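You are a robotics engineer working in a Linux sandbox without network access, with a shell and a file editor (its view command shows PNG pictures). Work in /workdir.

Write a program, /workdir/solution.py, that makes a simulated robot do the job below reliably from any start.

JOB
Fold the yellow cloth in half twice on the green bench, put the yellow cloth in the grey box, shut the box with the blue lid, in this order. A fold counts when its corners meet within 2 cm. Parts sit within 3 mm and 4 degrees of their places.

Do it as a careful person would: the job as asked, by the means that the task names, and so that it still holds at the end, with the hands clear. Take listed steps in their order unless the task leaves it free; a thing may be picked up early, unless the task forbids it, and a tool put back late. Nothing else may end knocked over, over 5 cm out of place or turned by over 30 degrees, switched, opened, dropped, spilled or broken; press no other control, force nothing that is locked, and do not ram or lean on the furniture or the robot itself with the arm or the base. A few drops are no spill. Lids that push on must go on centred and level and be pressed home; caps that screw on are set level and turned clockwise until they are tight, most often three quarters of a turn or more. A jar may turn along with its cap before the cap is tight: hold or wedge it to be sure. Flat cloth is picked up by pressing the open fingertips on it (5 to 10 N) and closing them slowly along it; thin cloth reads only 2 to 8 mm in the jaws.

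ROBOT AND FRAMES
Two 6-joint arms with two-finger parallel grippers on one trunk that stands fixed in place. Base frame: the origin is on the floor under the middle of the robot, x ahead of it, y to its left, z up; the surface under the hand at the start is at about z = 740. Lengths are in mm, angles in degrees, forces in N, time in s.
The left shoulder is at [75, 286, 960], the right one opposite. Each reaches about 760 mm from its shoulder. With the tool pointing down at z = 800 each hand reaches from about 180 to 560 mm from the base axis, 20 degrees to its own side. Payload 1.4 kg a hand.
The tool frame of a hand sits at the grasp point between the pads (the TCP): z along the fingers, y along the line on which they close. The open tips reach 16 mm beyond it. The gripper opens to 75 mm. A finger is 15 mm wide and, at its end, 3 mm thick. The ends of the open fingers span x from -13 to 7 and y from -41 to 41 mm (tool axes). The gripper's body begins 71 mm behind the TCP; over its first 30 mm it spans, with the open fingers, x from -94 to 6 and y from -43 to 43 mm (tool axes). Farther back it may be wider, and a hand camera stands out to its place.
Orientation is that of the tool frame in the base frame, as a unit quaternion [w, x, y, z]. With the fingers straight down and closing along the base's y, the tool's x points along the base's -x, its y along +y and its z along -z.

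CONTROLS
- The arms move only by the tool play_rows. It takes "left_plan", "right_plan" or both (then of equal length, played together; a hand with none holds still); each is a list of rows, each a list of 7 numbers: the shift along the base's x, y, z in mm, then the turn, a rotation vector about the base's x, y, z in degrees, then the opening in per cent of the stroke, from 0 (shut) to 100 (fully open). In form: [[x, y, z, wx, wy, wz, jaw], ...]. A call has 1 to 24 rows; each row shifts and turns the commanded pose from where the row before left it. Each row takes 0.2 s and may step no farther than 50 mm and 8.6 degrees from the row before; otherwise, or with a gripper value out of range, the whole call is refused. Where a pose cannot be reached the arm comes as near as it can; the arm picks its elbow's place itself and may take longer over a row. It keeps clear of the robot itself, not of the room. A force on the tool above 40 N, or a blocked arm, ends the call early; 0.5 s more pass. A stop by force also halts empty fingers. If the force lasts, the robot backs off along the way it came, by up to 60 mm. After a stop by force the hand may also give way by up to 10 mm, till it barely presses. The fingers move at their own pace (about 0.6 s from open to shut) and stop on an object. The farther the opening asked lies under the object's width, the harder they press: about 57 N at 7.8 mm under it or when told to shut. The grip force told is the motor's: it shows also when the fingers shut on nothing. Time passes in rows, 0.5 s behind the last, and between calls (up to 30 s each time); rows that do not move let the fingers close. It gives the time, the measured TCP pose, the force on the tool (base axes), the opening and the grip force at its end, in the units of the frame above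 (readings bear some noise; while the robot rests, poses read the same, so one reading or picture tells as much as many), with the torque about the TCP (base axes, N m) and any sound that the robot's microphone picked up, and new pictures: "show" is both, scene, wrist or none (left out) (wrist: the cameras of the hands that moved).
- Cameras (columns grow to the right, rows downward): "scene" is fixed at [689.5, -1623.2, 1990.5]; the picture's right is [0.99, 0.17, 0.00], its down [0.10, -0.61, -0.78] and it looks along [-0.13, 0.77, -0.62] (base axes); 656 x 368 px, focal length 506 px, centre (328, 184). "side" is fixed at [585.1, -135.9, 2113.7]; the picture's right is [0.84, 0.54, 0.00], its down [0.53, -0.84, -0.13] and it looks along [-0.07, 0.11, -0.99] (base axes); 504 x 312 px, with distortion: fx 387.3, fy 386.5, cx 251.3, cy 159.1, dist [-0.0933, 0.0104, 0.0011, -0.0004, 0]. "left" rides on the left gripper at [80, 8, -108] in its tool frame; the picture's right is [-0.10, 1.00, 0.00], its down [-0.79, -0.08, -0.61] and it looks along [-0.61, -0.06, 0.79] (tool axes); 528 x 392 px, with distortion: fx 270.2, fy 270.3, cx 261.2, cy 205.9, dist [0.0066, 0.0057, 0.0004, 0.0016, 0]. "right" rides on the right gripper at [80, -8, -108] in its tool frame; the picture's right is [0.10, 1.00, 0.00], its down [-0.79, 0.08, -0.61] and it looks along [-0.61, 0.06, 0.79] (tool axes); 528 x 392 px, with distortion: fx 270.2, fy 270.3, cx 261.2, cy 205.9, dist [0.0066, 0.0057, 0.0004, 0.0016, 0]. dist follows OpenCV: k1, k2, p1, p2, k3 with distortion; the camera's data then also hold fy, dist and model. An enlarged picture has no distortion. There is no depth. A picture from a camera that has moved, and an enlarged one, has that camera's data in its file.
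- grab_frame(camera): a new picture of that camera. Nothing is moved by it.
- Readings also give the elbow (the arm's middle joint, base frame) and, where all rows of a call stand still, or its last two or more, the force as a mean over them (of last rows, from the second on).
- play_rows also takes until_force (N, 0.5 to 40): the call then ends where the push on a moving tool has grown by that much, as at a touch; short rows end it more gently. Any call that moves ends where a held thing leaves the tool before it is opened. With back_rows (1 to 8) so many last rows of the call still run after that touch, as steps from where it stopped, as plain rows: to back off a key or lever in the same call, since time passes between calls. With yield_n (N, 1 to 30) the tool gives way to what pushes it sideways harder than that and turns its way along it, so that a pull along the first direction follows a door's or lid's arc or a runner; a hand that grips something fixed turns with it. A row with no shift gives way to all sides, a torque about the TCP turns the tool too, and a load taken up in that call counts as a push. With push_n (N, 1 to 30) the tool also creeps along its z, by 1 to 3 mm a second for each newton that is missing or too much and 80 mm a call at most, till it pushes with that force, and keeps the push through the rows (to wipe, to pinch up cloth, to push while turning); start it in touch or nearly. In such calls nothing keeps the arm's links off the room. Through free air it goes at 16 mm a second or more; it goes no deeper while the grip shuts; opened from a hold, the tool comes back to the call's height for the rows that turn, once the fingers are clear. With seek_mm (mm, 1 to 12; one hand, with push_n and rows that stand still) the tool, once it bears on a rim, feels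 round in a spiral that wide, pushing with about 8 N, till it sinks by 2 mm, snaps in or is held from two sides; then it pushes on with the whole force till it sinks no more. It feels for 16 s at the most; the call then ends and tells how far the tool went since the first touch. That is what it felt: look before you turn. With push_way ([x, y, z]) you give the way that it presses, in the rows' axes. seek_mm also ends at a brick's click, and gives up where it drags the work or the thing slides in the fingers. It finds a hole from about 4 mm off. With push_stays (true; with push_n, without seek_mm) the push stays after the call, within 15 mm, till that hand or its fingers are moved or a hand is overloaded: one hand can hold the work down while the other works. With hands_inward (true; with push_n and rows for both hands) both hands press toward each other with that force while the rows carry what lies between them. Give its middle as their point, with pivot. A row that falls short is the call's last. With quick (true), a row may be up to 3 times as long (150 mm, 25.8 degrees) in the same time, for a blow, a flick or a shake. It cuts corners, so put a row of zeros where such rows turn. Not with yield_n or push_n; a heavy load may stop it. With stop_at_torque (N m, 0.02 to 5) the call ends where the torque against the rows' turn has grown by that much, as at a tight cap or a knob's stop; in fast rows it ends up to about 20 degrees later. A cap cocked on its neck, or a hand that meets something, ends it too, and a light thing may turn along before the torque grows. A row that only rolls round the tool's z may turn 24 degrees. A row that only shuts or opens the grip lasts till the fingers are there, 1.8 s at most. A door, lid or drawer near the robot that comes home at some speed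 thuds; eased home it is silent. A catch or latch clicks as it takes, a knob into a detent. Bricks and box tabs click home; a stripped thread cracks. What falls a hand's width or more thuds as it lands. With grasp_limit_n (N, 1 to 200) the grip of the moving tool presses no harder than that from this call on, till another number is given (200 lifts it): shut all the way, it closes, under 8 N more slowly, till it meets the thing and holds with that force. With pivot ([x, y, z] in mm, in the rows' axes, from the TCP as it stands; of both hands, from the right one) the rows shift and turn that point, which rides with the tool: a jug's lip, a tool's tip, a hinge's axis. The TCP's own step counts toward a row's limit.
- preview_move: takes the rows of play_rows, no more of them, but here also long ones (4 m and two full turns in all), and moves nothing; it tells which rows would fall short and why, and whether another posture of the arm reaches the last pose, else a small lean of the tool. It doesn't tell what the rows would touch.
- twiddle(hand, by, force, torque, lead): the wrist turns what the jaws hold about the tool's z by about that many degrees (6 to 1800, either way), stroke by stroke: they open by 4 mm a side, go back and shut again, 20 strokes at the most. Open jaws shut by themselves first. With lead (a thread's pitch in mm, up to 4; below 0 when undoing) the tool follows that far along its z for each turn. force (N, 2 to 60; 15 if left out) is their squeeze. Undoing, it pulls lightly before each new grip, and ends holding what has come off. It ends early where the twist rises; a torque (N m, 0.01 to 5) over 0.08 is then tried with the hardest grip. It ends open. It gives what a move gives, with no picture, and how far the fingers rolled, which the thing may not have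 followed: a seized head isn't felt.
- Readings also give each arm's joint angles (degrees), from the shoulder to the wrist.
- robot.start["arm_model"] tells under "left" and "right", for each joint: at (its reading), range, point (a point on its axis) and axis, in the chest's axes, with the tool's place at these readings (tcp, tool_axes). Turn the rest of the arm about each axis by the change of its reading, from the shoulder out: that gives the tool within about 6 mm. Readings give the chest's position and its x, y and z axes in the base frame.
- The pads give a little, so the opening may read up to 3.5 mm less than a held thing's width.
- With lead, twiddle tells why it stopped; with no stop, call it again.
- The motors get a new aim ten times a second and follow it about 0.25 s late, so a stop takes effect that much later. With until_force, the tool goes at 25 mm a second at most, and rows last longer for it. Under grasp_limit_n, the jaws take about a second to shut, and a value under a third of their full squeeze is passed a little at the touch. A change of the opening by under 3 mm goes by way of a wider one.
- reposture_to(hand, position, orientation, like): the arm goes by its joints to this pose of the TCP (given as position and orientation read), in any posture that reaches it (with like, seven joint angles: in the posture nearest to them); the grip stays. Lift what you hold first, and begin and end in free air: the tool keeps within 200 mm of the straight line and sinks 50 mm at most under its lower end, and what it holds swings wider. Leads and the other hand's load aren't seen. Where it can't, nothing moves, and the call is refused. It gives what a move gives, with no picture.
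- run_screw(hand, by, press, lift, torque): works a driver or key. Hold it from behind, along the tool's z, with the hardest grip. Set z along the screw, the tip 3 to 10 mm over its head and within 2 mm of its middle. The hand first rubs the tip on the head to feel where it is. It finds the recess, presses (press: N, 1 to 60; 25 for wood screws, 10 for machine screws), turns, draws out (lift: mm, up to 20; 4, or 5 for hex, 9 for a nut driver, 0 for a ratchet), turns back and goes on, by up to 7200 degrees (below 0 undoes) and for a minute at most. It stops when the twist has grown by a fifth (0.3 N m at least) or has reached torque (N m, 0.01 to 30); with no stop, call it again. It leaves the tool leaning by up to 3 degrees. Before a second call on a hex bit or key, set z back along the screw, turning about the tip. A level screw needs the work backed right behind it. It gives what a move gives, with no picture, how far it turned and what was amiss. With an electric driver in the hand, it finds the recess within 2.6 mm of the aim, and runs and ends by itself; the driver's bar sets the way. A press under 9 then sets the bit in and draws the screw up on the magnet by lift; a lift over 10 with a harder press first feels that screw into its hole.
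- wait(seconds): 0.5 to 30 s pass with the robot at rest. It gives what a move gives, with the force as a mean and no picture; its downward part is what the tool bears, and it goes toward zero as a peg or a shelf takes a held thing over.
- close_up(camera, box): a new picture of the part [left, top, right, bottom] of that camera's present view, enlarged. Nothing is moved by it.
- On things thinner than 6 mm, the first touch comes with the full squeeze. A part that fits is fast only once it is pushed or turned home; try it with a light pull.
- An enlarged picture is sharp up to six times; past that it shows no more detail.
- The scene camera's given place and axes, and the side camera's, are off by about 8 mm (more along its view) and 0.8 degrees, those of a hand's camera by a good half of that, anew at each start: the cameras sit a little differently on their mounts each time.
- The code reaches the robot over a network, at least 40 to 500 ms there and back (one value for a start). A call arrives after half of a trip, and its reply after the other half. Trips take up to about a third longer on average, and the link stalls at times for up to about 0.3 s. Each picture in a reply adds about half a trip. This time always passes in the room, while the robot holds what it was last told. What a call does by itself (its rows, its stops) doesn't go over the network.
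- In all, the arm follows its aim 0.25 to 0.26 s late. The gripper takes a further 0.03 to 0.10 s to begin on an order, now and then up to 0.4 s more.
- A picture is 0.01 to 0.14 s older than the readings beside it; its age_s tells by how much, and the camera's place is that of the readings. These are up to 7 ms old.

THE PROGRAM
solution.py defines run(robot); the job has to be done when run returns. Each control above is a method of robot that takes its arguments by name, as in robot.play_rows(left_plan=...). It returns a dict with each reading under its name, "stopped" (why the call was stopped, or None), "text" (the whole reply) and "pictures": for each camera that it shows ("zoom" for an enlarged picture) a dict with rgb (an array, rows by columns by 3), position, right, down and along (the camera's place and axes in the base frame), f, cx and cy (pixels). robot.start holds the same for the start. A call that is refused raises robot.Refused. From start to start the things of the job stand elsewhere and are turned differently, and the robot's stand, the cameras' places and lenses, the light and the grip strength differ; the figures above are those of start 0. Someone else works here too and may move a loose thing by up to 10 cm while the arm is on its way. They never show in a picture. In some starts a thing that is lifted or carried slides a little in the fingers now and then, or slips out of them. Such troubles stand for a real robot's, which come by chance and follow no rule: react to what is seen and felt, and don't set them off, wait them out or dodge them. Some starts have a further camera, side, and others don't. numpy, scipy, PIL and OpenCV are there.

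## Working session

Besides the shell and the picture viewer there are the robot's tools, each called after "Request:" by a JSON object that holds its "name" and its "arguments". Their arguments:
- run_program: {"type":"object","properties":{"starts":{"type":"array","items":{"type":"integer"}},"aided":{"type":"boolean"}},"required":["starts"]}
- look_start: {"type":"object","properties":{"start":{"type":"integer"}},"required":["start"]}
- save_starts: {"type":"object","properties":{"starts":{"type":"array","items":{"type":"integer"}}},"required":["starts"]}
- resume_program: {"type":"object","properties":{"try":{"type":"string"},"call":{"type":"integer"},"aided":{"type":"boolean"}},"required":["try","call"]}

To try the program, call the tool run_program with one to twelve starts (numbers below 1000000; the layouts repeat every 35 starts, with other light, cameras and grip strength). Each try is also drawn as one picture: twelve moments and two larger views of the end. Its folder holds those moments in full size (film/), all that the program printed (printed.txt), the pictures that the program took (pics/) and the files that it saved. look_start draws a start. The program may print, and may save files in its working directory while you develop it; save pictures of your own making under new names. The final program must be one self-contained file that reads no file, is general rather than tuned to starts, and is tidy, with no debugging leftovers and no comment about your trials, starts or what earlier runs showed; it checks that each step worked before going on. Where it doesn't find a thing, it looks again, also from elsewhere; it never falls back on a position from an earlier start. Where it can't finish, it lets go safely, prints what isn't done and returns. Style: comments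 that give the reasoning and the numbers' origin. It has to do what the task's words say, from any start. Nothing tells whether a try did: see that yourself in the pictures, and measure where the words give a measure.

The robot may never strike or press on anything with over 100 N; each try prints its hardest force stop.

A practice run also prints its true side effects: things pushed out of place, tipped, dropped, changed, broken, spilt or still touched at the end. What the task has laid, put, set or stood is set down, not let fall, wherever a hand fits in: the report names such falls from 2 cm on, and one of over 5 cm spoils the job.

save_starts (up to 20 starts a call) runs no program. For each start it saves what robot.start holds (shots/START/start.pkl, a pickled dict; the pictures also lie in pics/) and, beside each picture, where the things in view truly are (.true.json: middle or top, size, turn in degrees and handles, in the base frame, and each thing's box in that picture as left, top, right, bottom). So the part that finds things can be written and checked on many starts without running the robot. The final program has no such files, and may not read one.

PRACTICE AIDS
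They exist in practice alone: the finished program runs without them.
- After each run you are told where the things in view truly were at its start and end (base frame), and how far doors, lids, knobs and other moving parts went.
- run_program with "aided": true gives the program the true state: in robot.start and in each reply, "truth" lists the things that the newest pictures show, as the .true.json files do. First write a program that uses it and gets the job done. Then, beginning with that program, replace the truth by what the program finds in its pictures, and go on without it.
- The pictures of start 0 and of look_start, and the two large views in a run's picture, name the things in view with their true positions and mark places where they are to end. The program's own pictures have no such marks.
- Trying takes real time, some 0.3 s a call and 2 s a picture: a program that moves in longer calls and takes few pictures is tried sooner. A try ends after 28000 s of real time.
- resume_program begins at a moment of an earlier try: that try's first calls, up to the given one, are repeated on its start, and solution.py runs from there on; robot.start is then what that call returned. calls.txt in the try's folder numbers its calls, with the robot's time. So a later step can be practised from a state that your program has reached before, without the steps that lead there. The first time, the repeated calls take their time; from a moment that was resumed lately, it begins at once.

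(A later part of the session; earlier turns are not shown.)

```bash
cd /workdir; sed -n 325,410p dev/src_089/a_base.py; cat dev/src_089/b_job.py
```

```text
    return miss, normals


def find_cloth(views, bench):
    """Rough corners, anticlockwise, from a vote of all views on a grid over the bench."""
    votes = 0
    for view in views:
        pixels = view.pixels(GRID + UP * bench)
        votes = votes + view.at(view.yellow, pixels).astype(int) - view.at(view.green, pixels)
    labels, count = ndimage.label(ndimage.binary_opening(votes.reshape(GRID.shape[:2]) > 0, iterations=2))
    if count == 0:
        return None
    cells = GRID[labels == 1 + np.bincount(labels.ravel())[1:].argmax()][:, :2]
    corners = cv2.boxPoints(cv2.minAreaRect(cells.astype(np.float32))).astype(float)
    corners = corners[np.argsort([bearing(c) for c in corners - corners.mean(axis=0)])]
    return np.c_[corners, np.full(4, bench)]


class Sheet:
    """The outline of the cloth as it lies: four corners, anticlockwise, and four wavy edges."""

    def __init__(self, corners, bows):
        self.corners, self.bows = corners, bows
        self.middle = corners.mean(axis=0)
        self.edges = np.roll(corners, -1, axis=0) - corners
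        self.lengths = np.linalg.norm(self.edges, axis=1)
        self.normals = np.cross(self.edges, UP) / self.lengths[:, None]

    def facing(self, way):
        return int(np.argmax(self.normals @ way))

    def on_edge(self, k, share=0.5):
        bow = self.bows[k] @ np.sin(np.pi * share * (1 + np.arange(EDGE_TERMS)))
        return self.corners[k] + share * self.edges[k] + bow * self.normals[k]


def trace_sheet(views, bench, thickness, guess=None):
    corners = find_cloth(views, bench) if guess is None else guess
    if corners is None:
        return None
    points, weights = [], []
    for view in views:
        seen = view.on_level(view.cloth_border(4), bench + 2)
        sight = seen - view.place
        normals = outline_miss(seen[:, :2], corners[:, :2], np.zeros((4, EDGE_TERMS)))[1]
        slope = (sight[:, :2] * normals).sum(axis=1) / -sight[:, 2]
        hidden = thickness * np.maximum(slope, 0)
        points.append(seen[:, :2] - normals * hidden[:, None] / 2)
        weights.append(1 / np.hypot(np.linalg.norm(sight, axis=1) / 250 * np.hypot(1, slope), hidden / 2))
    points, weights = np.vstack(points), np.concatenate(weights)
    near = np.abs(outline_miss(points, corners[:, :2], np.zeros((4, EDGE_TERMS)))[0]) < 45
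    points, weights = points[near], weights[near]

    def miss(x):
        return outline_miss(points, x[:8].reshape(4, 2), x[8:].reshape(4, -1))[0] * weights

    x = fit([(miss, np.arange(8 + 4 * EDGE_TERMS))], np.r_[corners[:, :2].ravel(), np.zeros(4 * EDGE_TERMS)],
            np.r_[np.full(8, 10.0), np.tile(4.0 / (1 + np.arange(EDGE_TERMS)), 4)], [20, 10, 6, 4, 3, 3])
    sheet = Sheet(np.c_[x[:8].reshape(4, 2), np.full(4, bench)], x[8:].reshape(4, -1))
    sheet.points = points
    return sheet


def calibrate(arms, views, corners, bench, bench_sigma=3.0):
    shape = 9 + 4 * EDGE_TERMS
    mean = [np.r_[corners[:, :2].ravel(), bench, np.zeros(4 * EDGE_TERMS)]]
    sigma = [np.r_[np.full(8, 50.0), bench_sigma, np.tile(10.0 / (1 + np.arange(EDGE_TERMS)), 4)]]
    own, blocks, edges = {}, [], []
    for arm in arms:
        own[arm] = sum(map(len, mean)) + np.arange(len(ERROR_MEAN))
        mean.append(ERROR_MEAN)
        sigma.append(ERROR_SIGMA)

    def edge_block(view, rays, moments):
        cameras = {}

        def miss(x):
            key = x[shape:].tobytes()
            if key not in cameras:
                cameras[key] = view.arm.camera(view.angles, x[shape:-6], moments, x[-6:])
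            place, axes = cameras[key]
            ways = rays @ axes.T
            depth = (x[8] + 1.5 - place[2]) / np.minimum(ways[:, 2], -0.05)
            off, normals = outline_miss(place[:2] + ways[:, :2] * depth[:, None],
                                        x[:8].reshape(4, 2), x[9:shape].reshape(4, -1))
            slant = np.abs(ways[:, 2]) / np.hypot(ways[:, 2], (ways[:, :2] * normals).sum(axis=1))

# (forward, outward, distance, yaw, tilt, ahead)
SURVEY = [(0, 120, 380, -10, 0, 18), (0, 120, 330, -95, 0, 20), (60, 130, 260, 45, -10, 15),
          (40, 90, 230, -25, 20, 31), (-90, 160, 260, -50, 0, 15)]
SEARCH = [(400, 150), (600, 150), (400, 400), (600, 400)]


def view_from(rig, goals):
    goals = {arm: goal for arm, goal in goals.items() if goal is not None}
    if goals:
        rig.travel(goals, STROKE)
        rig.hold(list(goals), [STROKE])
    return [rig.look(arm) for arm in goals]


def search(rig, finder):
    """Looks all over the bench till the finder gives something."""
    views = rig.look_fixed()
    for x, y in SEARCH:
        found = finder(views)
        if found is not None:
            return found
        views += view_from(rig, {arm: viewpoint(arm, np.array([x, arm.side * y, rig.bench]), 400, 0) for arm in rig.arms})
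    return finder(views)


def note_slabs(rig, views, least):
    rig.chart(views)
    for slab in (BOX, LID):
        rig.places[slab.name] = spot_slab(views, slab, rig.bench + slab.top, least) or rig.places[slab.name]


def survey(rig):
    for _ in range(3):
        corners = search(rig, lambda views: find_cloth(views, rig.bench))
        if corners is None:
            raise Trouble("the cloth is not to be seen")
        views = []
        for forward, outward, distance, yaw, tilt, ahead in SURVEY:
            views += view_from(rig, {arm: viewpoint(arm, corners.mean(axis=0) + [forward, arm.side * outward, 0],
                                                    distance, arm.side * yaw, tilt, ahead) for arm in rig.arms})
        corners = find_cloth(views, rig.bench)
        if corners is None:
            continue
        sheet, agreed = calibrate(rig.arms, views, corners, rig.bench)
        if agreed:
            rig.bench = sheet.middle[2]
            for view in views:
                view.place, view.axes = view.arm.camera(view.angles)
            note_slabs(rig, views, 0.25)
            rig.places["cloth"], rig.size = sheet.middle, sheet.lengths.mean()
            return sheet
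        for arm in rig.arms:
            arm.errors = ERROR_MEAN.copy()
    raise Trouble("the pictures of the cloth do not agree")


def inspect(rig):
    for _ in range(3):
        middle = rig.places["cloth"]
        views = view_from(rig, {arm: viewpoint(arm, middle + [0, arm.side * 120, 0], 350, -65 * arm.side, ahead=19) for arm in rig.arms})
        note_slabs(rig, views, 0.45)
        sheet = trace_sheet(views, rig.bench, 10.0)
        if sheet is None:
            corners = search(rig, lambda views: find_cloth(views, rig.bench))
            if corners is None:
                break
            rig.places["cloth"] = corners.mean(axis=0)
            continue
        rig.places["cloth"] = sheet.middle
        note("inspect", np.round(sheet.corners[:, :2]).tolist(), sheet.lengths); draw(rig, views, sheet, "inspect")  #D
        if np.linalg.norm(sheet.middle - middle) < 50:
            return sheet
    raise Trouble("the cloth is not to be seen")


def locate(rig, slab, arm, height=None):
    """The box or lid as one hand's camera sees it from above."""
    height = rig.bench + slab.top if height is None else height
    for _ in range(4):
        guess = rig.places[slab.name] or search(rig, lambda views: spot_slab(views, slab, height))
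        if guess is None:
            break
        views = view_from(rig, {arm: viewpoint(arm, guess[0], 310, 0, -10, 21)})
        for view in views: keep(view.rgb, "locate")  #D
        pose = rig.places[slab.name] = spot_slab(views, slab, height) if views else None
        if pose is not None and np.linalg.norm(pose[0] - guess[0]) < 40:
            pose, sides = trace_slab(views, slab, pose, [10, 10, 1.5, 0.2, 0.2, 5])
            if sides >= 3:
                rig.chart(views)
                rig.places[slab.name] = pose
                return pose, views[0]
    raise Trouble(f"the {slab.name} is not to be seen")


def lies_still(views, sheet):
    points = np.array([sheet.on_edge(k, share) - 9 * sheet.normals[k] + 2 * UP for k in range(4) for share in np.linspace(0.1, 0.9, 9)])
    return sum(view.at(view.green, view.pixels(points)).sum() for view in views) < 3


def extent(view, start, way):
    """How far the cloth reaches from a point along a way, or None where its end is hidden."""
    steps = np.arange(40, 200, 1.0)
    pixels = view.pixels(start + np.outer(steps, way))
    yellow, green = view.at(view.yellow, pixels), view.at(view.green, pixels)
    if not yellow.any():
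        return None
    last = np.nonzero(yellow)[0].max()
    return steps[last] if green[last:last + 12].any() else None


def edge_shift(view, point, inward, half, height):
    """How far inward of a point the cloth's outline passes, or None where it is not seen there."""
    seen = view.on_level(view.cloth_border(1), point[2] + height) - point
    seen = seen[(np.abs(seen @ np.cross(UP, inward)) < half) & (np.abs(seen @ inward) < 16)]
    return np.median(seen @ inward) if len(seen) >= 8 else None
```

```bash
cd /workdir; cat dev/src_089/c_cloth.py
```

```text
def pair(rig, middle, angle, span, tilts, lean=0.0):
    across = heading(angle + 90)
    return {arm: (middle + arm.side * span / 2 * across, turn(-lean * across) @ hand_axes(angle - 90 * arm.side, tilt))
            for arm, tilt in zip(rig.arms, tilts)}


def in_reach(poses, spare):
    return all(arm.reaches(tip + 8 * UP + spare * way, rot, 4.0)
               for arm, (tip, rot) in poses.items() for way in (unit((tip - arm.base) * [1, 1, 0]), -AHEAD))


def jaw_steps(opening):
    return list(np.linspace(opening, 0, 2 + int(opening / 6))[1:]) + [0, 0]


def part(rig, poses):
    """Takes the hands up and away from each other."""
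    rig.move([raised({arm: (tip + 40 * rot[:, 0] * [1, 1, 0], rot) for arm, (tip, rot) in poses.items()}, 70)], 70)


def unpinch(rig, grips, opening, force):
    rig.press(grips, force)
    rig.hold(list(grips), list(np.linspace(0, opening + 8, 8)[1:]) + [opening + 8])
    rig.move([grips, raised(grips, 30)], 70)
    part(rig, shifted(grips, 30 * UP))


def carry(rig, stations, speed):
    rig.move([eased(poses) for poses in stations], speed)
    show(rig, "carry", list(stations[0]), stations[-1])  #D
    if min(arm.width for arm in stations[0]) < EMPTY:
        raise Trouble("the cloth slipped out of the fingers")


def sheet_line(sheet):
    left = sheet.facing(heading(90))
    ends = [sheet.on_edge(k) - 12 * sheet.normals[k] for k in (left, (left + 2) % 4)]
    line = ends[0] - ends[1]
    return (ends[0] + ends[1]) / 2 + UP, bearing(line) - 90, np.linalg.norm(line)


def sheet_tilts(rig, middle, angle, span, spare):
    return next((np.array(tilts, float) for tilts in ((15, 15), (24, 15), (15, 24), (24, 24))
                 if in_reach(pair(rig, middle, angle, span, tilts), spare)), None)


def draw_near(rig, sheet):
    """Pulls the cloth by its near edge to where both hands reach the fold line."""
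    room, (middle, angle, span) = rig.room(), sheet_line(sheet)
    rim = np.array([sheet.on_edge(k, share) for k in range(4) for share in np.linspace(0, 1, 7)])
    shifts = [np.array([x, y, 0.0]) for x in range(-250, 10, 10) for y in range(-150, 160, 10)]
    shifts.sort(key=lambda shift: math.hypot(shift[0], 2 * shift[1]) + 5 * max(0, 15 - room(rim + shift).min()))
    shift = next((shift for shift in shifts if sheet_tilts(rig, middle + shift, angle, span, 20) is not None), None)
    if shift is None:
        raise Trouble("the cloth cannot be brought within reach")
    note("draw near", shift)  #D
    near = sheet.facing(-AHEAD)
    poses = {arm: (sheet.on_edge(near, 0.5 - 0.37 * arm.side) - 15 * sheet.normals[near] + UP, hand_axes(0, 25)) for arm in rig.arms}
    rig.travel(raised(poses, 80), 25)
    rig.move([raised(poses, 7)], 70)
    rig.press(poses, 5)
    rig.follow({arm: [arm.order(tip + t * shift, rot, -5 * UP) for t in np.linspace(0.2, 1, 5)] for arm, (tip, rot) in poses.items()}, 50)
    poses = shifted(poses, shift)
    rig.move([poses, raised(poses, 80)], 70)
    rig.places["cloth"] = sheet.middle + shift


def strip_laying(rig, site, angle, span):
    way, across, drop, drag = heading(angle), heading(angle + 90), (rig.size - 38) / 2, P["drag1"]
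    end, path = site + way * (drop - rig.size / 4), []
    for back, high, aside, slope, lean in (
            (drop + drag + 10, drop + 15, P["sa"] + P["sb"], P["slope1"], 0), (drop + drag - 5, drop - 8, P["sb"], P["slope1"], 6),
            (drag + 20, 30, 0, 0, 10), (drag, 20, 0, 0, 10), (0, 16, 0, 0, 10)):
        poses = pair(rig, end - back * way + high * UP + aside * across, angle, span, (10, 10), -lean)
        path.append({arm: (tip - UP * arm.side * slope / 2, turn(UP * toe) @ rot) for (arm, (tip, rot)), toe in zip(poses.items(), P["toes"])})
    return path


def strip_site(rig):
    room, size, sites = rig.room(), rig.size, []
    for angle in P["m"] * np.array([-40, -45, -50]):
        way, across = heading(angle), heading(angle + 90)
        rim = np.array([a * way + b * across for a in (-size / 4 - P["drag1"], -size / 4, 0, size / 4)
                        for b in np.linspace(-size / 2, size / 2, 9)])
        for x in range(380, 510, 10):
            for y in range(-100, 110, 10):
                site = np.array([x, y, rig.bench])
                grips = pair(rig, site + UP, angle + 90 * P["m"], size / 2 - 15, (P["near"], P["far"])[::P["m"]])
                if rig.gap(hull([grips], STROKE)) > 15 and in_reach(grips, 12):
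                    cost = (1.5 * max(0, 12 - room(site + rim[9:]).min()) + 2 * max(0, 12 - rig.gap(site + rim))
                            + 0.5 * abs(abs(angle) - 45) + 0.1 * math.hypot(x - 410, y - 10))
                    sites.append((cost, site, angle))
    plans = []
    for cost, site, angle in sorted(sites, key=lambda choice: choice[0])[:60]:
        path = strip_laying(rig, site, angle, size - 16)
        cost += 0.5 * max(arm.ease(*pose)[1] for poses in path[::4] for arm, pose in poses.items())
        plans.append((cost, site, angle, path))
    for cost, site, angle, path in sorted(plans, key=lambda plan: plan[0])[:30]:
        path = [eased(poses) for poses in path + [shifted(path[-1], 30 * heading(angle) - 10 * UP)]]
        if cost < np.inf and rig.gap(hull(path, 30)) > 12 and rig.allows(path):
            note("strip site", cost, site, angle)  #D
            return site, angle
    raise Trouble("there is no room to lay the cloth")


def reaches_from(rig, arm, inward, way):
    start = arm.tip() * [1, 1, 0] + UP * (rig.bench + 2) + inward
    view = rig.look(arm)
    return [extent(view, start, sign * way) for sign in (-1, 1)]


def fold_sheet(rig, sheet):
    middle, angle, span = sheet_line(sheet)
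    tilts, opening = sheet_tilts(rig, middle, angle, span, 4), P["open1"]
    if tilts is None:
        draw_near(rig, sheet)
        return
    rig.travel(raised(pair(rig, middle, angle, span + 40, tilts), 100), opening)
    site, final = strip_site(rig)
    views = [rig.look(arm) for arm in rig.arms]
    if not lies_still(views, sheet):
        raise Trouble("the cloth has been moved")
    sheet = trace_sheet(views, rig.bench, 1.5, sheet.corners)
    middle, angle, span = sheet_line(sheet)
    grips = pair(rig, middle, angle, span, tilts)
    grips = {arm: (tip + off * heading(angle), rot) for (arm, (tip, rot)), off in zip(grips.items(), P["offs"])}
    rig.move([raised(grips, 60), shifted(grips, 7 * UP)], 80)
    rig.settle(shifted(grips, 7 * UP))
    if not lies_still([rig.look(arm) for arm in rig.arms], sheet):
        raise Trouble("the cloth has been moved")
    rig.press(grips, 7)
    rig.hold(rig.arms, jaw_steps(opening))
    flaps = [length for arm in rig.arms for length in reaches_from(rig, arm, -14 * arm.side * heading(angle + 90), heading(angle))]
    note("extent", flaps, [arm.width for arm in rig.arms])  #D
    if not all(EMPTY < arm.width < 10 for arm in rig.arms):
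        unpinch(rig, grips, opening, 7)
        raise Trouble("the fingers did not get the cloth")
    for arm in rig.arms:
        arm.trim = np.zeros(6)
    rig.move([grips], 80)
    span += 8
    path = strip_laying(rig, site, final, span)
    over = np.mean([tip for tip, _ in path[0].values()], axis=0)
    top = over[2] - middle[2]
    carry(rig, [pair(rig, middle + high * UP, angle, span, tilts) for high in (15, 60, 100, top)], 70)
    start = middle + top * UP
    carry(rig, [pair(rig, start + t * (over - start) + 35 * math.sin(math.pi * t) ** 0.5 * UP, angle + t * (final - angle),
                     span, tilts + t * (10 - tilts)) for t in (0.15, 0.5, 0.85)] + [path[0]], 90)
    rig.places["cloth"] = site
    carry(rig, path[1:], 50)
    way, jaws = heading(final), [5, 10, 16, 24, 30]
    track = [eased(shifted(path[-1], way * jaw / 2)) for jaw in jaws]
    rig.play({arm: [arm.order(*poses[arm]) for poses in track] for arm in rig.arms}, jaws)
    end = shifted(path[-1], way * (15 + P["push"]) - P["down"] * UP)
    rig.move([eased(end), raised(end, 22), raised(end, 70)], 60)


def packet_laying(rig, site, span):
    drop, drag = (rig.size - P["open2"]) / 2, P["drag"]
    end, path = site - AHEAD * (drop - rig.size / 4), []
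    for back, high, aside, lean, slope in (
            (drop + drag + 10, drop + 12, P["diag"], 22, 0), (drop + drag - 30, drop - 14, P["diag"], 26, P["slope"]),
            (drag - 5, 34, 0, 45, P["slope"]), (drag - 30, 22, 0, 45, 0), (0, 16, 0, 45, 0)):
        poses = pair(rig, end + [back, P["m"] * aside, high], P["twist"] * (high > 50), span - P["slack"], (24, 24), lean)
        path.append({arm: (tip - UP * arm.side * slope / 2, turn(UP * toe) @ rot) for (arm, (tip, rot)), toe in zip(poses.items(), P["toes2"])})
    return path


def packet_site(rig):
    room, box, quarter = rig.room(), rig.places["box"], rig.size / 4
    rim = np.array([[a, b, 0] for a in (-quarter, 0, quarter, quarter + P["drag"]) for b in (-quarter, 0, quarter + 10)])
    wanted = np.array([np.clip(box[0][0], 440, 460), max(-30, box[0][1] + BOX.half + quarter + 150), rig.bench])
    sites = [wanted + [x, y, 0] for x in range(-30, 40, 10) for y in range(-40, 70, 10)]
    sites.sort(key=lambda site: 3 * max(0, 20 - room(site + rim).min()) + np.linalg.norm(site - wanted))
    for site in sites[:30]:
        path = [eased(poses) for poses in packet_laying(rig, site, 2 * quarter - 30)]
        if rig.gap(hull(path, 30)) > 10 and rig.allows(path):
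            note("packet site", site, site - wanted)  #D
            return site
    raise Trouble("there is no room to lay the cloth")


def strip_ends(rig, strip):
    """The middles of the strip's open edge (left hand) and of its spine (right hand), and the way between them."""
    near = strip.facing(heading(135 * P["m"]))
    out = unit(strip.normals[near] - strip.normals[near - 2])
    centre = (strip.on_edge((near + 1) % 4) + strip.on_edge((near + 3) % 4)) / 2
    return {arm: centre + out * ((strip.on_edge(k % 4) - centre) @ out) for arm, k in zip(rig.arms[::P["m"]], (near, near + 2))}, out


def strip_grips(rig, ends, insets, high, tilts=(30, 12)):
    edge, spine = ends.values()
    out, m = unit(edge - spine), P["m"]
    a, b = edge - insets[0] * out, spine + insets[1] * out
    return eased(pair(rig, (a + b) / 2 + high * UP + P["along"] * np.cross(m * out, UP), bearing(m * out) - 90 + m * P["skew"], (a - b) @ out, tilts[::m]))


def pinch_strip(rig, ends, out):
    left, right = ends
    near = strip_grips(rig, ends, (-6, -4), 26)
    rig.move([near], 80)
    rig.settle(near, 2)
    for arm, inward in zip(ends, (-out, out)):
        shift = edge_shift(rig.look(arm), ends[arm], inward, 40, 1)
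        note("edge again", arm.name, shift)  #D
        if shift is None:
            raise Trouble("the cloth has been moved")
        ends[arm] = ends[arm] + shift * inward
    insets = P["i"], P["si"]
    grips = strip_grips(rig, ends, insets, 1)
    rig.move([shifted(grips, 9 * UP)], 60)
    rig.settle(shifted(grips, 9 * UP))
    rig.press({left: grips[left]}, P["f"])
    rig.press({right: grips[right]}, P["force"])
    rig.hold([right], jaw_steps(STROKE))
    right.trim = np.zeros(6)
    span = np.linalg.norm(grips[left][0] - grips[right][0])
    slack = span - math.sqrt(span ** 2 - (STROKE / 2) ** 2 - P["h"] ** 2)
    rig.move([{right: strip_grips(rig, ends, (0, P["si"] + inward), high, (30, tilt))[right]}
              for inward, high, tilt in ((3, 1, 14), (slack, P["h"], 24))], 40)
    tz(rig, left, ends[left] + 8 * UP, 50)  #D
    rig.hold([left], jaw_steps(STROKE))
    tz(rig, left, left.tip() + 15 * out, 50); note("yaws", [round(wrap(bearing(grips[a][1][:, 1]) - bearing(out) - 90, 180), 1) for a in rig.arms], round(bearing(out)))  #D
    left.trim = np.zeros(6)
    flaps = [length for length in reaches_from(rig, left, -30 * out, np.cross(P["m"] * out, UP)) if length is not None]
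    note("extents", flaps, left.width, right.width)  #D
    if not (2.6 < left.width < 14 and 2.1 < right.width < 14 and max(flaps, default=0) < rig.size / 2 - 21):
        unpinch(rig, grips, STROKE, P["force"])
        raise Trouble("the fingers did not get both layers")
    rig.move([{left: grips[left]}], 40)
    return grips


def fold_strip(rig, strip):
    if rig.places["box"] is None:
        locate(rig, BOX, rig.right)
    ends, out = strip_ends(rig, strip)
    rig.travel(strip_grips(rig, ends, (-10, -10), 70), STROKE)
    site = packet_site(rig)
    a, b = (tip for tip, _ in pinch_strip(rig, ends, out).values())
    middle, angle, span = (a + b) / 2, bearing(P["m"] * out) - 90, np.linalg.norm(a - b)
    path = packet_laying(rig, site, span)
    over = np.mean([tip for tip, _ in path[0].values()], axis=0)
    top = over[2] - middle[2]
    carry(rig, [pair(rig, middle + high * UP, angle, span, tilts) for high, tilts in ((30, (30, 22)[::P["m"]]), (60, (24, 24)), (100, (24, 24)), (top, (24, 24)))], 70)
    start = middle + top * UP
    carry(rig, [pair(rig, start + t * (over - start) + 25 * math.sin(math.pi * t) ** 0.5 * UP, (1 - t) * angle, span, (24, 24), t * 22)
                for t in (0.15, 0.5, 0.85)] + [path[0]], 90)
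    rig.places["cloth"] = site
    carry(rig, path[1:], 50)
    path = relays(rig, site, span, path)  #D
    rig.hold(rig.arms, [5, 10, 16, 16])
    backs, jaws = (5, 12, 20, 28, 36, 44, 50, 50), (18, 22, 28, 36, 44, 52, 56, 56)
    track = [eased({arm: (tip - back * rot[:, 2], rot) for arm, (tip, rot) in eased(path[-1]).items()}) for back in backs]
    rig.play({arm: [arm.order(*poses[arm]) for poses in track] for arm in rig.arms}, jaws)
    part(rig, track[-1])


def folds(rig, sheet):
    """How often the cloth is halved, by the lengths of its outline."""
    sides = sorted((sheet.lengths[:2] + sheet.lengths[2:]) / 2 / rig.size)
    if not all(0.4 < side < 0.6 or side > 0.85 for side in sides):
        raise Trouble("the cloth lies crumpled")
    return sum(side < 0.6 for side in sides)


def fold(rig):
    sheet = survey(rig) if rig.size is None else inspect(rig)
    count = folds(rig, sheet)
    stage(rig, count, sheet)  #D
    if count < 2:
        (fold_sheet, fold_strip)[count](rig, sheet)
    return count == 2


def loose_corner(view, corner, way):
    """Where the outermost of the two loose edges meet."""
    seen = view.on_level(view.cloth_border(1), corner[2] + 2) - corner
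    seen = seen[np.linalg.norm(seen, axis=1) < 50]
    if len(seen) < 40:
        raise Trouble("the cloth has been moved")
    return corner + sum(np.percentile(seen @ side, 97) * side for side in (heading(way - 45), heading(way + 45)))


def find_grip(rig, packet):
    arm = rig.right
    k = int(np.argmax((packet.corners - packet.middle) @ heading(45 * P["m"])))
    way = bearing(packet.normals[k] + packet.normals[k - 1])
    above = {arm: (packet.corners[k] - P["depth"] * heading(way) + 35 * UP, hand_axes(way, 8))}
    rig.travel({**raised(above, 35), rig.left: rig.home(rig.left)}, STROKE)
    rig.move([eased(above)], 70)
    rig.settle(eased(above), 2)
    corner = loose_corner(rig.look(arm), packet.corners[k], way)
    note("corner", way, corner - packet.corners[k], arm.ease(above[arm][0] - 35 * UP, above[arm][1])[1])  #D
    return corner - P["depth"] * heading(way), way


def gather(rig, grip, way):
    """Sweeps the corner's layers together from both sides, farther in each time till all four are held."""
    arm = rig.right
    grips = eased({arm: (grip, hand_axes(way, 8))})
    rig.move([shifted(grips, 35 * UP), shifted(grips, 9 * UP)], 60, STROKE)
    rig.settle(shifted(grips, 9 * UP))
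    for step in P["steps"]:
        if step:
            rig.hold([arm], [15, 30, 45, 60, STROKE, STROKE])
            grips = shifted(grips, -step * heading(way))
            rig.move([shifted(grips, 2 * UP)], 30)
            rig.settle(shifted(grips, 2 * UP))
        rig.press(grips, 6)
        ez(rig, arm)  #D
        rig.hold([arm], list(np.linspace(STROKE, 0, 20)[1:]) + [0, 0])
        arm.trim = np.zeros(6)
        rig.move([grips], 60)
        note("gather", arm.width)  #D
        if arm.width > P["all4"]:
            break
    return grips


def square_up(rig, packet):
    arm = rig.right
    grip, way = find_grip(rig, packet)
    grips = gather(rig, grip, way)
    rig.hold([arm], [8, 16, 24, 32, 40, 40])
    rig.move([raised(grips, 40), raised(grips, 80)], 60)
    return grips[arm][0], way


def pack(rig, grip, way):
    arm, box = rig.right, rig.places["box"]
    grip = gather(rig, grip, way)[arm][0]
    final = -45 + wrap(bearing(box[1][:, 0]), 90)
    middle = box[0] * [1, 1, 0] + rig.bench * UP
    path = [{arm: (middle + along * heading(final) + high * UP, hand_axes(final, 18 if high > 100 else 22))} for along, high in (
        (-200, 170), (-172, 110), (-135, 72), (-60, P["cross"]), (20, P["cross"] - 10), (P["end"] - 27, 25), (P["end"], 12))]
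    rise = [grip + up * UP - 0.3 * min(up, 160) * heading(way) for up in (15, 110, 170)]
    over = path[0][arm][0]
    carry(rig, [{arm: (place, hand_axes(way, tilt))} for place, tilt in zip(rise, (8, 18, 18))], 70)
    carry(rig, [{arm: (rise[-1] + t * (over - rise[-1]), hand_axes(way + t * (final - way), 18))} for t in (0.25, 0.5, 0.75, 1)], 90)
    carry(rig, path[1:4], 50)
    carry(rig, path[4:], 50)
    rig.hold([arm], [8, 14, 20, 26, 32, 32])
    rig.move([raised(path[-1], 40), raised(path[-1], 80)], 60)


def tuck(rig, box, over):
    """Draws cloth that lies over the rim in, with a fingertip on the cloth inside."""
    arm = rig.right
    side = box[1] @ np.r_[np.clip(over[:2], -52, 52), 0]
    start = {arm: ((box[0] + side) * [1, 1, 0] + UP * (rig.bench + 10), hand_axes(0, 15))}
    end = shifted(start, -30 * unit(side))
    rig.travel(raised(start, 90), 0)
    rig.move([eased(start)], 50)
    rig.follow({arm: [arm.order(*eased(poses)[arm], -4 * UP) for poses in (start, end)]}, 30)
    rig.move([raised(end, 10), raised(end, 90)], 60)


def stow(rig):
    box, view = locate(rig, BOX, rig.right)
    rows, columns = np.nonzero(ndimage.binary_opening(view.yellow, iterations=2))
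    seen = (view.on_level(np.c_[columns, rows], box[0][2]) - box[0]) @ box[1]
    out = np.abs(seen[:, :2]).max(axis=1) - BOX.half
    note("in box", (out < -3).sum(), ((out > -3) & (out < 40)).sum(), out[out < 40].max() if (out < 40).any() else None)  #D
    if (out < -3).sum() < 2000:
        packet = inspect(rig)
        grip, way = square_up(rig, packet)
        stage(rig, 3, (grip, way))  #D
        pack(rig, grip, way)
        stage(rig, 4, None)  #D
        return False
    over = seen[(out > -3) & (out < 40)]
    if len(over) > 15:
        tuck(rig, box, over.mean(axis=0))
    return len(over) <= 15
```

```bash
cd /workdir; cat dev/src_089/d_lid.py; cat dev/wrap.py
```

```text
def knob_grip(lid, yaw, tilt):
    rot = turn(np.degrees(np.cross(UP, lid[1][:, 2]))) @ hand_axes(yaw, tilt)
    return lid[0] + 14.5 * lid[1][:, 2] + rot @ (TIP - [-1, 0, 7]), rot


def carried(grip, lid, goal):
    """The hand pose that brings the lid, held with this grip, to the goal."""
    change = goal[1] @ lid[1].T
    return goal[0] + change @ (grip[0] - lid[0]), change @ grip[1]


def plan_lid(arm, lid, goal, aligned):
    best = np.inf, None, None
    own = wrap(bearing(lid[1][:, 0]), 90)
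    for yaw in (own + np.arange(-90, 91, 90) if aligned else np.arange(-90, 91, 15)):
        for tilt in range(5, 30 if aligned else 55, 5):
            grip = knob_grip(lid, yaw, tilt)
            for quarter in range(4):
                end = goal[0], turn(UP * 90 * quarter) @ goal[1]
                twist = abs(wrap(bearing(end[1][:, 0]) - bearing(lid[1][:, 0])))
                cost = tilt + 0.1 * twist + 0.1 * abs(yaw)
                poses = grip, carried(grip, lid, end)
                if cost < best[0] and all(arm.reaches(tip + UP * high, rot, 8.0 if tilt < 35 else 4.0)
                                          for tip, rot in poses for high in (0, 65 if aligned else 35)):
                    best = cost, (yaw, tilt), end
    return best[1:]


def take_lid(rig, arm, lid, yaw, tilt):
    grip = {arm: knob_grip(lid, yaw, tilt)}
    rig.travel(raised(grip, 90), 55)
    rig.move([shifted(grip, 35 * UP)], 70)
    lid, sides = trace_slab([rig.look(arm)], LID, lid, [5, 5, 1, 0.3, 0.3, 3])
    if sides < 2:
        raise Trouble("the lid has been moved")
    grip = {arm: knob_grip(lid, yaw, tilt)}
    rig.move([shifted(grip, 3 * UP)], 50)
    rig.settle(grip, 1.5)
    rig.hold([arm], [40, 30, 20, 10, 10])
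    show(rig, "knob", [arm], grip)  #D
    if not 15 < arm.width < 35:
        raise Trouble("the fingers missed the knob")
    in_hand = (arm.tip(), arm.pose()[1]), lid
    arm.trim = np.zeros(6)
    rig.move([shifted(grip, 20 * UP)], 40)
    return lid_in_hand(rig, arm, in_hand)


def lid_in_hand(rig, arm, in_hand):
    """Where the held lid is now; gives the hand's pose and the lid's."""
    if not 15 < arm.width < 35:
        raise Trouble("the lid slipped out of the fingers")
    hand = arm.tip(), arm.pose()[1]
    view = rig.look(arm)
    keep(view.rgb, "held"); note("expect", carried(in_hand[1], in_hand[0], hand)[0], arm.width)  #D
    lid, sides = trace_slab([view], LID, carried(in_hand[1], in_hand[0], hand), [3, 3, 1.5, 1, 1, 3])
    return hand, lid


def release_lid(rig, arm):
    rig.hold([arm], [28, 34, 42, 50, 50])
    arm.trim = np.zeros(6)
    hand = {arm: (arm.tip(), arm.pose()[1])}
    rig.move([raised(hand, 40), raised(hand, 90)], 70)


def relay(rig, arm, lid):
    room = rig.room()
    rim = np.array([[a, b, 0] for a in (-1, 0, 1) for b in (-1, 0, 1)]) * LID.half
    sites = [np.array([x, y, rig.bench + LID.top]) for x in range(340, 500, 10) for y in range(-80, 90, 10)]
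    site = min(sites, key=lambda site: 3 * max(0, 25 - room(site + rim).min()) + math.hypot(site[0] - 400, site[1]))
    grip, goal = plan_lid(arm, lid, (site, np.eye(3)), False)
    note("relay", site, grip)  #D
    if grip is None:
        raise Trouble("the lid is out of reach")
    hand, lid = take_lid(rig, arm, lid, *grip)
    over = np.r_[goal[0][:2], max(lid[0][2], goal[0][2] + 14)], goal[1]
    rig.places["lid"] = goal
    rig.move([{arm: carried(hand, lid, between(lid, over, t))} for t in (0.25, 0.5, 0.75, 1)], 100)
    hand, lid = lid_in_hand(rig, arm, (hand, lid))
    poses = {arm: carried(hand, lid, goal)}
    rig.move([shifted(poses, 3 * UP)], 40)
    rig.press(poses, 3)
    show(rig, "set", [arm], poses)  #D
    rig.move([poses], 40)
    release_lid(rig, arm)


def put_on(rig, lid, grip, goal):
    arm = rig.right
    hand, lid = take_lid(rig, arm, lid, *grip)
    over = goal[0] + 16 * UP, goal[1]
    high = np.r_[lid[0][:2], max(lid[0][2], over[0][2])], lid[1]
    rig.move([{arm: carried(hand, lid, high)}], 60)
    rig.places["lid"] = goal
    rig.move([{arm: carried(hand, lid, between(high, over, t))} for t in (0.25, 0.5, 0.75, 1)], 100)
    hand, lid = lid_in_hand(rig, arm, (hand, lid))
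    poses = {arm: carried(hand, lid, goal)}
    rig.move([shifted(poses, 10 * UP)], 30)
    rig.settle(shifted(poses, 10 * UP), 0.7)
    truth(rig, "above")  #D
    rig.press(poses, 5)
    show(rig, "seat", [arm], poses); truth(rig, "seat")  #D
    rig.press(poses, 12)
    show(rig, "home", [arm], poses); truth(rig, "home")  #D
    rig.move([poses], 40)
    release_lid(rig, arm)


def seat_miss(lid, box):
    """How far the lid is from its seat: sideways and in height (mm), turned and tipped (degrees)."""
    miss = lid[0] - box[0] - UP * LID.depth
    return (math.hypot(*miss[:2]), abs(miss[2]), abs(wrap(bearing(lid[1][:, 0]) - bearing(box[1][:, 0]), 90)),
            math.degrees(math.acos(min(1.0, lid[1][2, 2]))))


def shut(rig):
    guess, box = rig.places["lid"], rig.places["box"]
    arm = rig.left if guess is None or guess[0][1] > 110 else rig.right
    rig.travel({other: rig.home(other) for other in rig.arms if other is not arm})
    lid = locate(rig, LID, arm, None if guess is None else guess[0][2])[0]
    note("seat miss", np.round(seat_miss(lid, box), 1))  #D
    if np.all(np.array(seat_miss(lid, box)) < [3, 3, 2, 1.5]):
        return True
    grip = None
    if arm is rig.right and lid[0][2] < rig.bench + LID.top + 5:
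        box = locate(rig, BOX, arm)[0]
        grip, goal = plan_lid(arm, lid, (box[0] + UP * LID.depth, box[1]), True)
        note("put on", grip)  #D
    if grip is None:
        relay(rig, arm, lid)
    else:
        put_on(rig, lid, grip, goal)
    return False


def let_go(rig):
    """Sets down whatever the hands hold, opens them and takes them clear."""
    holding = [arm for arm in rig.arms if arm.width > max(EMPTY, arm.jaw + 1)]
    for arm in rig.arms:
        arm.trim = np.zeros(6)
    if holding:
        drop = max(0.0, min(arm.tip()[2] for arm in holding) - rig.bench - 12)
        rig.follow({arm: [(arm.command[0] - drop * UP, arm.command[1])] for arm in holding}, 40, until_force=15)
    for arm in rig.arms:
        rig.hold([arm], [max(arm.width, jaw) for jaw in (10, 20, 30, 40, 45, 45)])
    lift = {arm: max(0.0, rig.bench + 110 - arm.tip()[2]) * UP for arm in rig.arms}
    rig.follow({arm: [(arm.command[0] + lift[arm] + [0, aside * arm.side, 0], arm.command[1]) for aside in (0, 50)] for arm in rig.arms}, 70)


def persist(rig, step, rounds):
    """Each round of a step looks first, and says so if it finds its work done; else it acts."""
    for _ in range(rounds):
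        try:
            if step(rig):
                return True
        except (Trouble, rig.robot.Refused) as trouble:
            print(f"{step.__name__}: {trouble}")
            note("TROUBLE", step.__name__, trouble)  #D
            let_go(rig)
    return False


def run(robot):
    rig = Rig(robot)
    setup(rig)  #D
    steps = [(fold, 8, "fold the cloth in half twice"), (stow, 6, "put the cloth in the box"), (shut, 10, "shut the box")]
    while steps and persist(rig, *steps[0][:2]):
        steps.pop(0)
    rig.travel({arm: rig.home(arm) for arm in rig.arms})
    print("Not done: " + "; ".join(step[2] for step in steps) if steps else "Done.")
    note("END", len(steps))  #D

_run=run
def run(robot):
    import traceback
    try: _run(robot)
    except Done: pass
    except BaseException as e: note('TROUBLE crash',repr(e),[f'{f.name}:{f.lineno}' for f in traceback.extract_tb(e.__traceback__)][1:])
```

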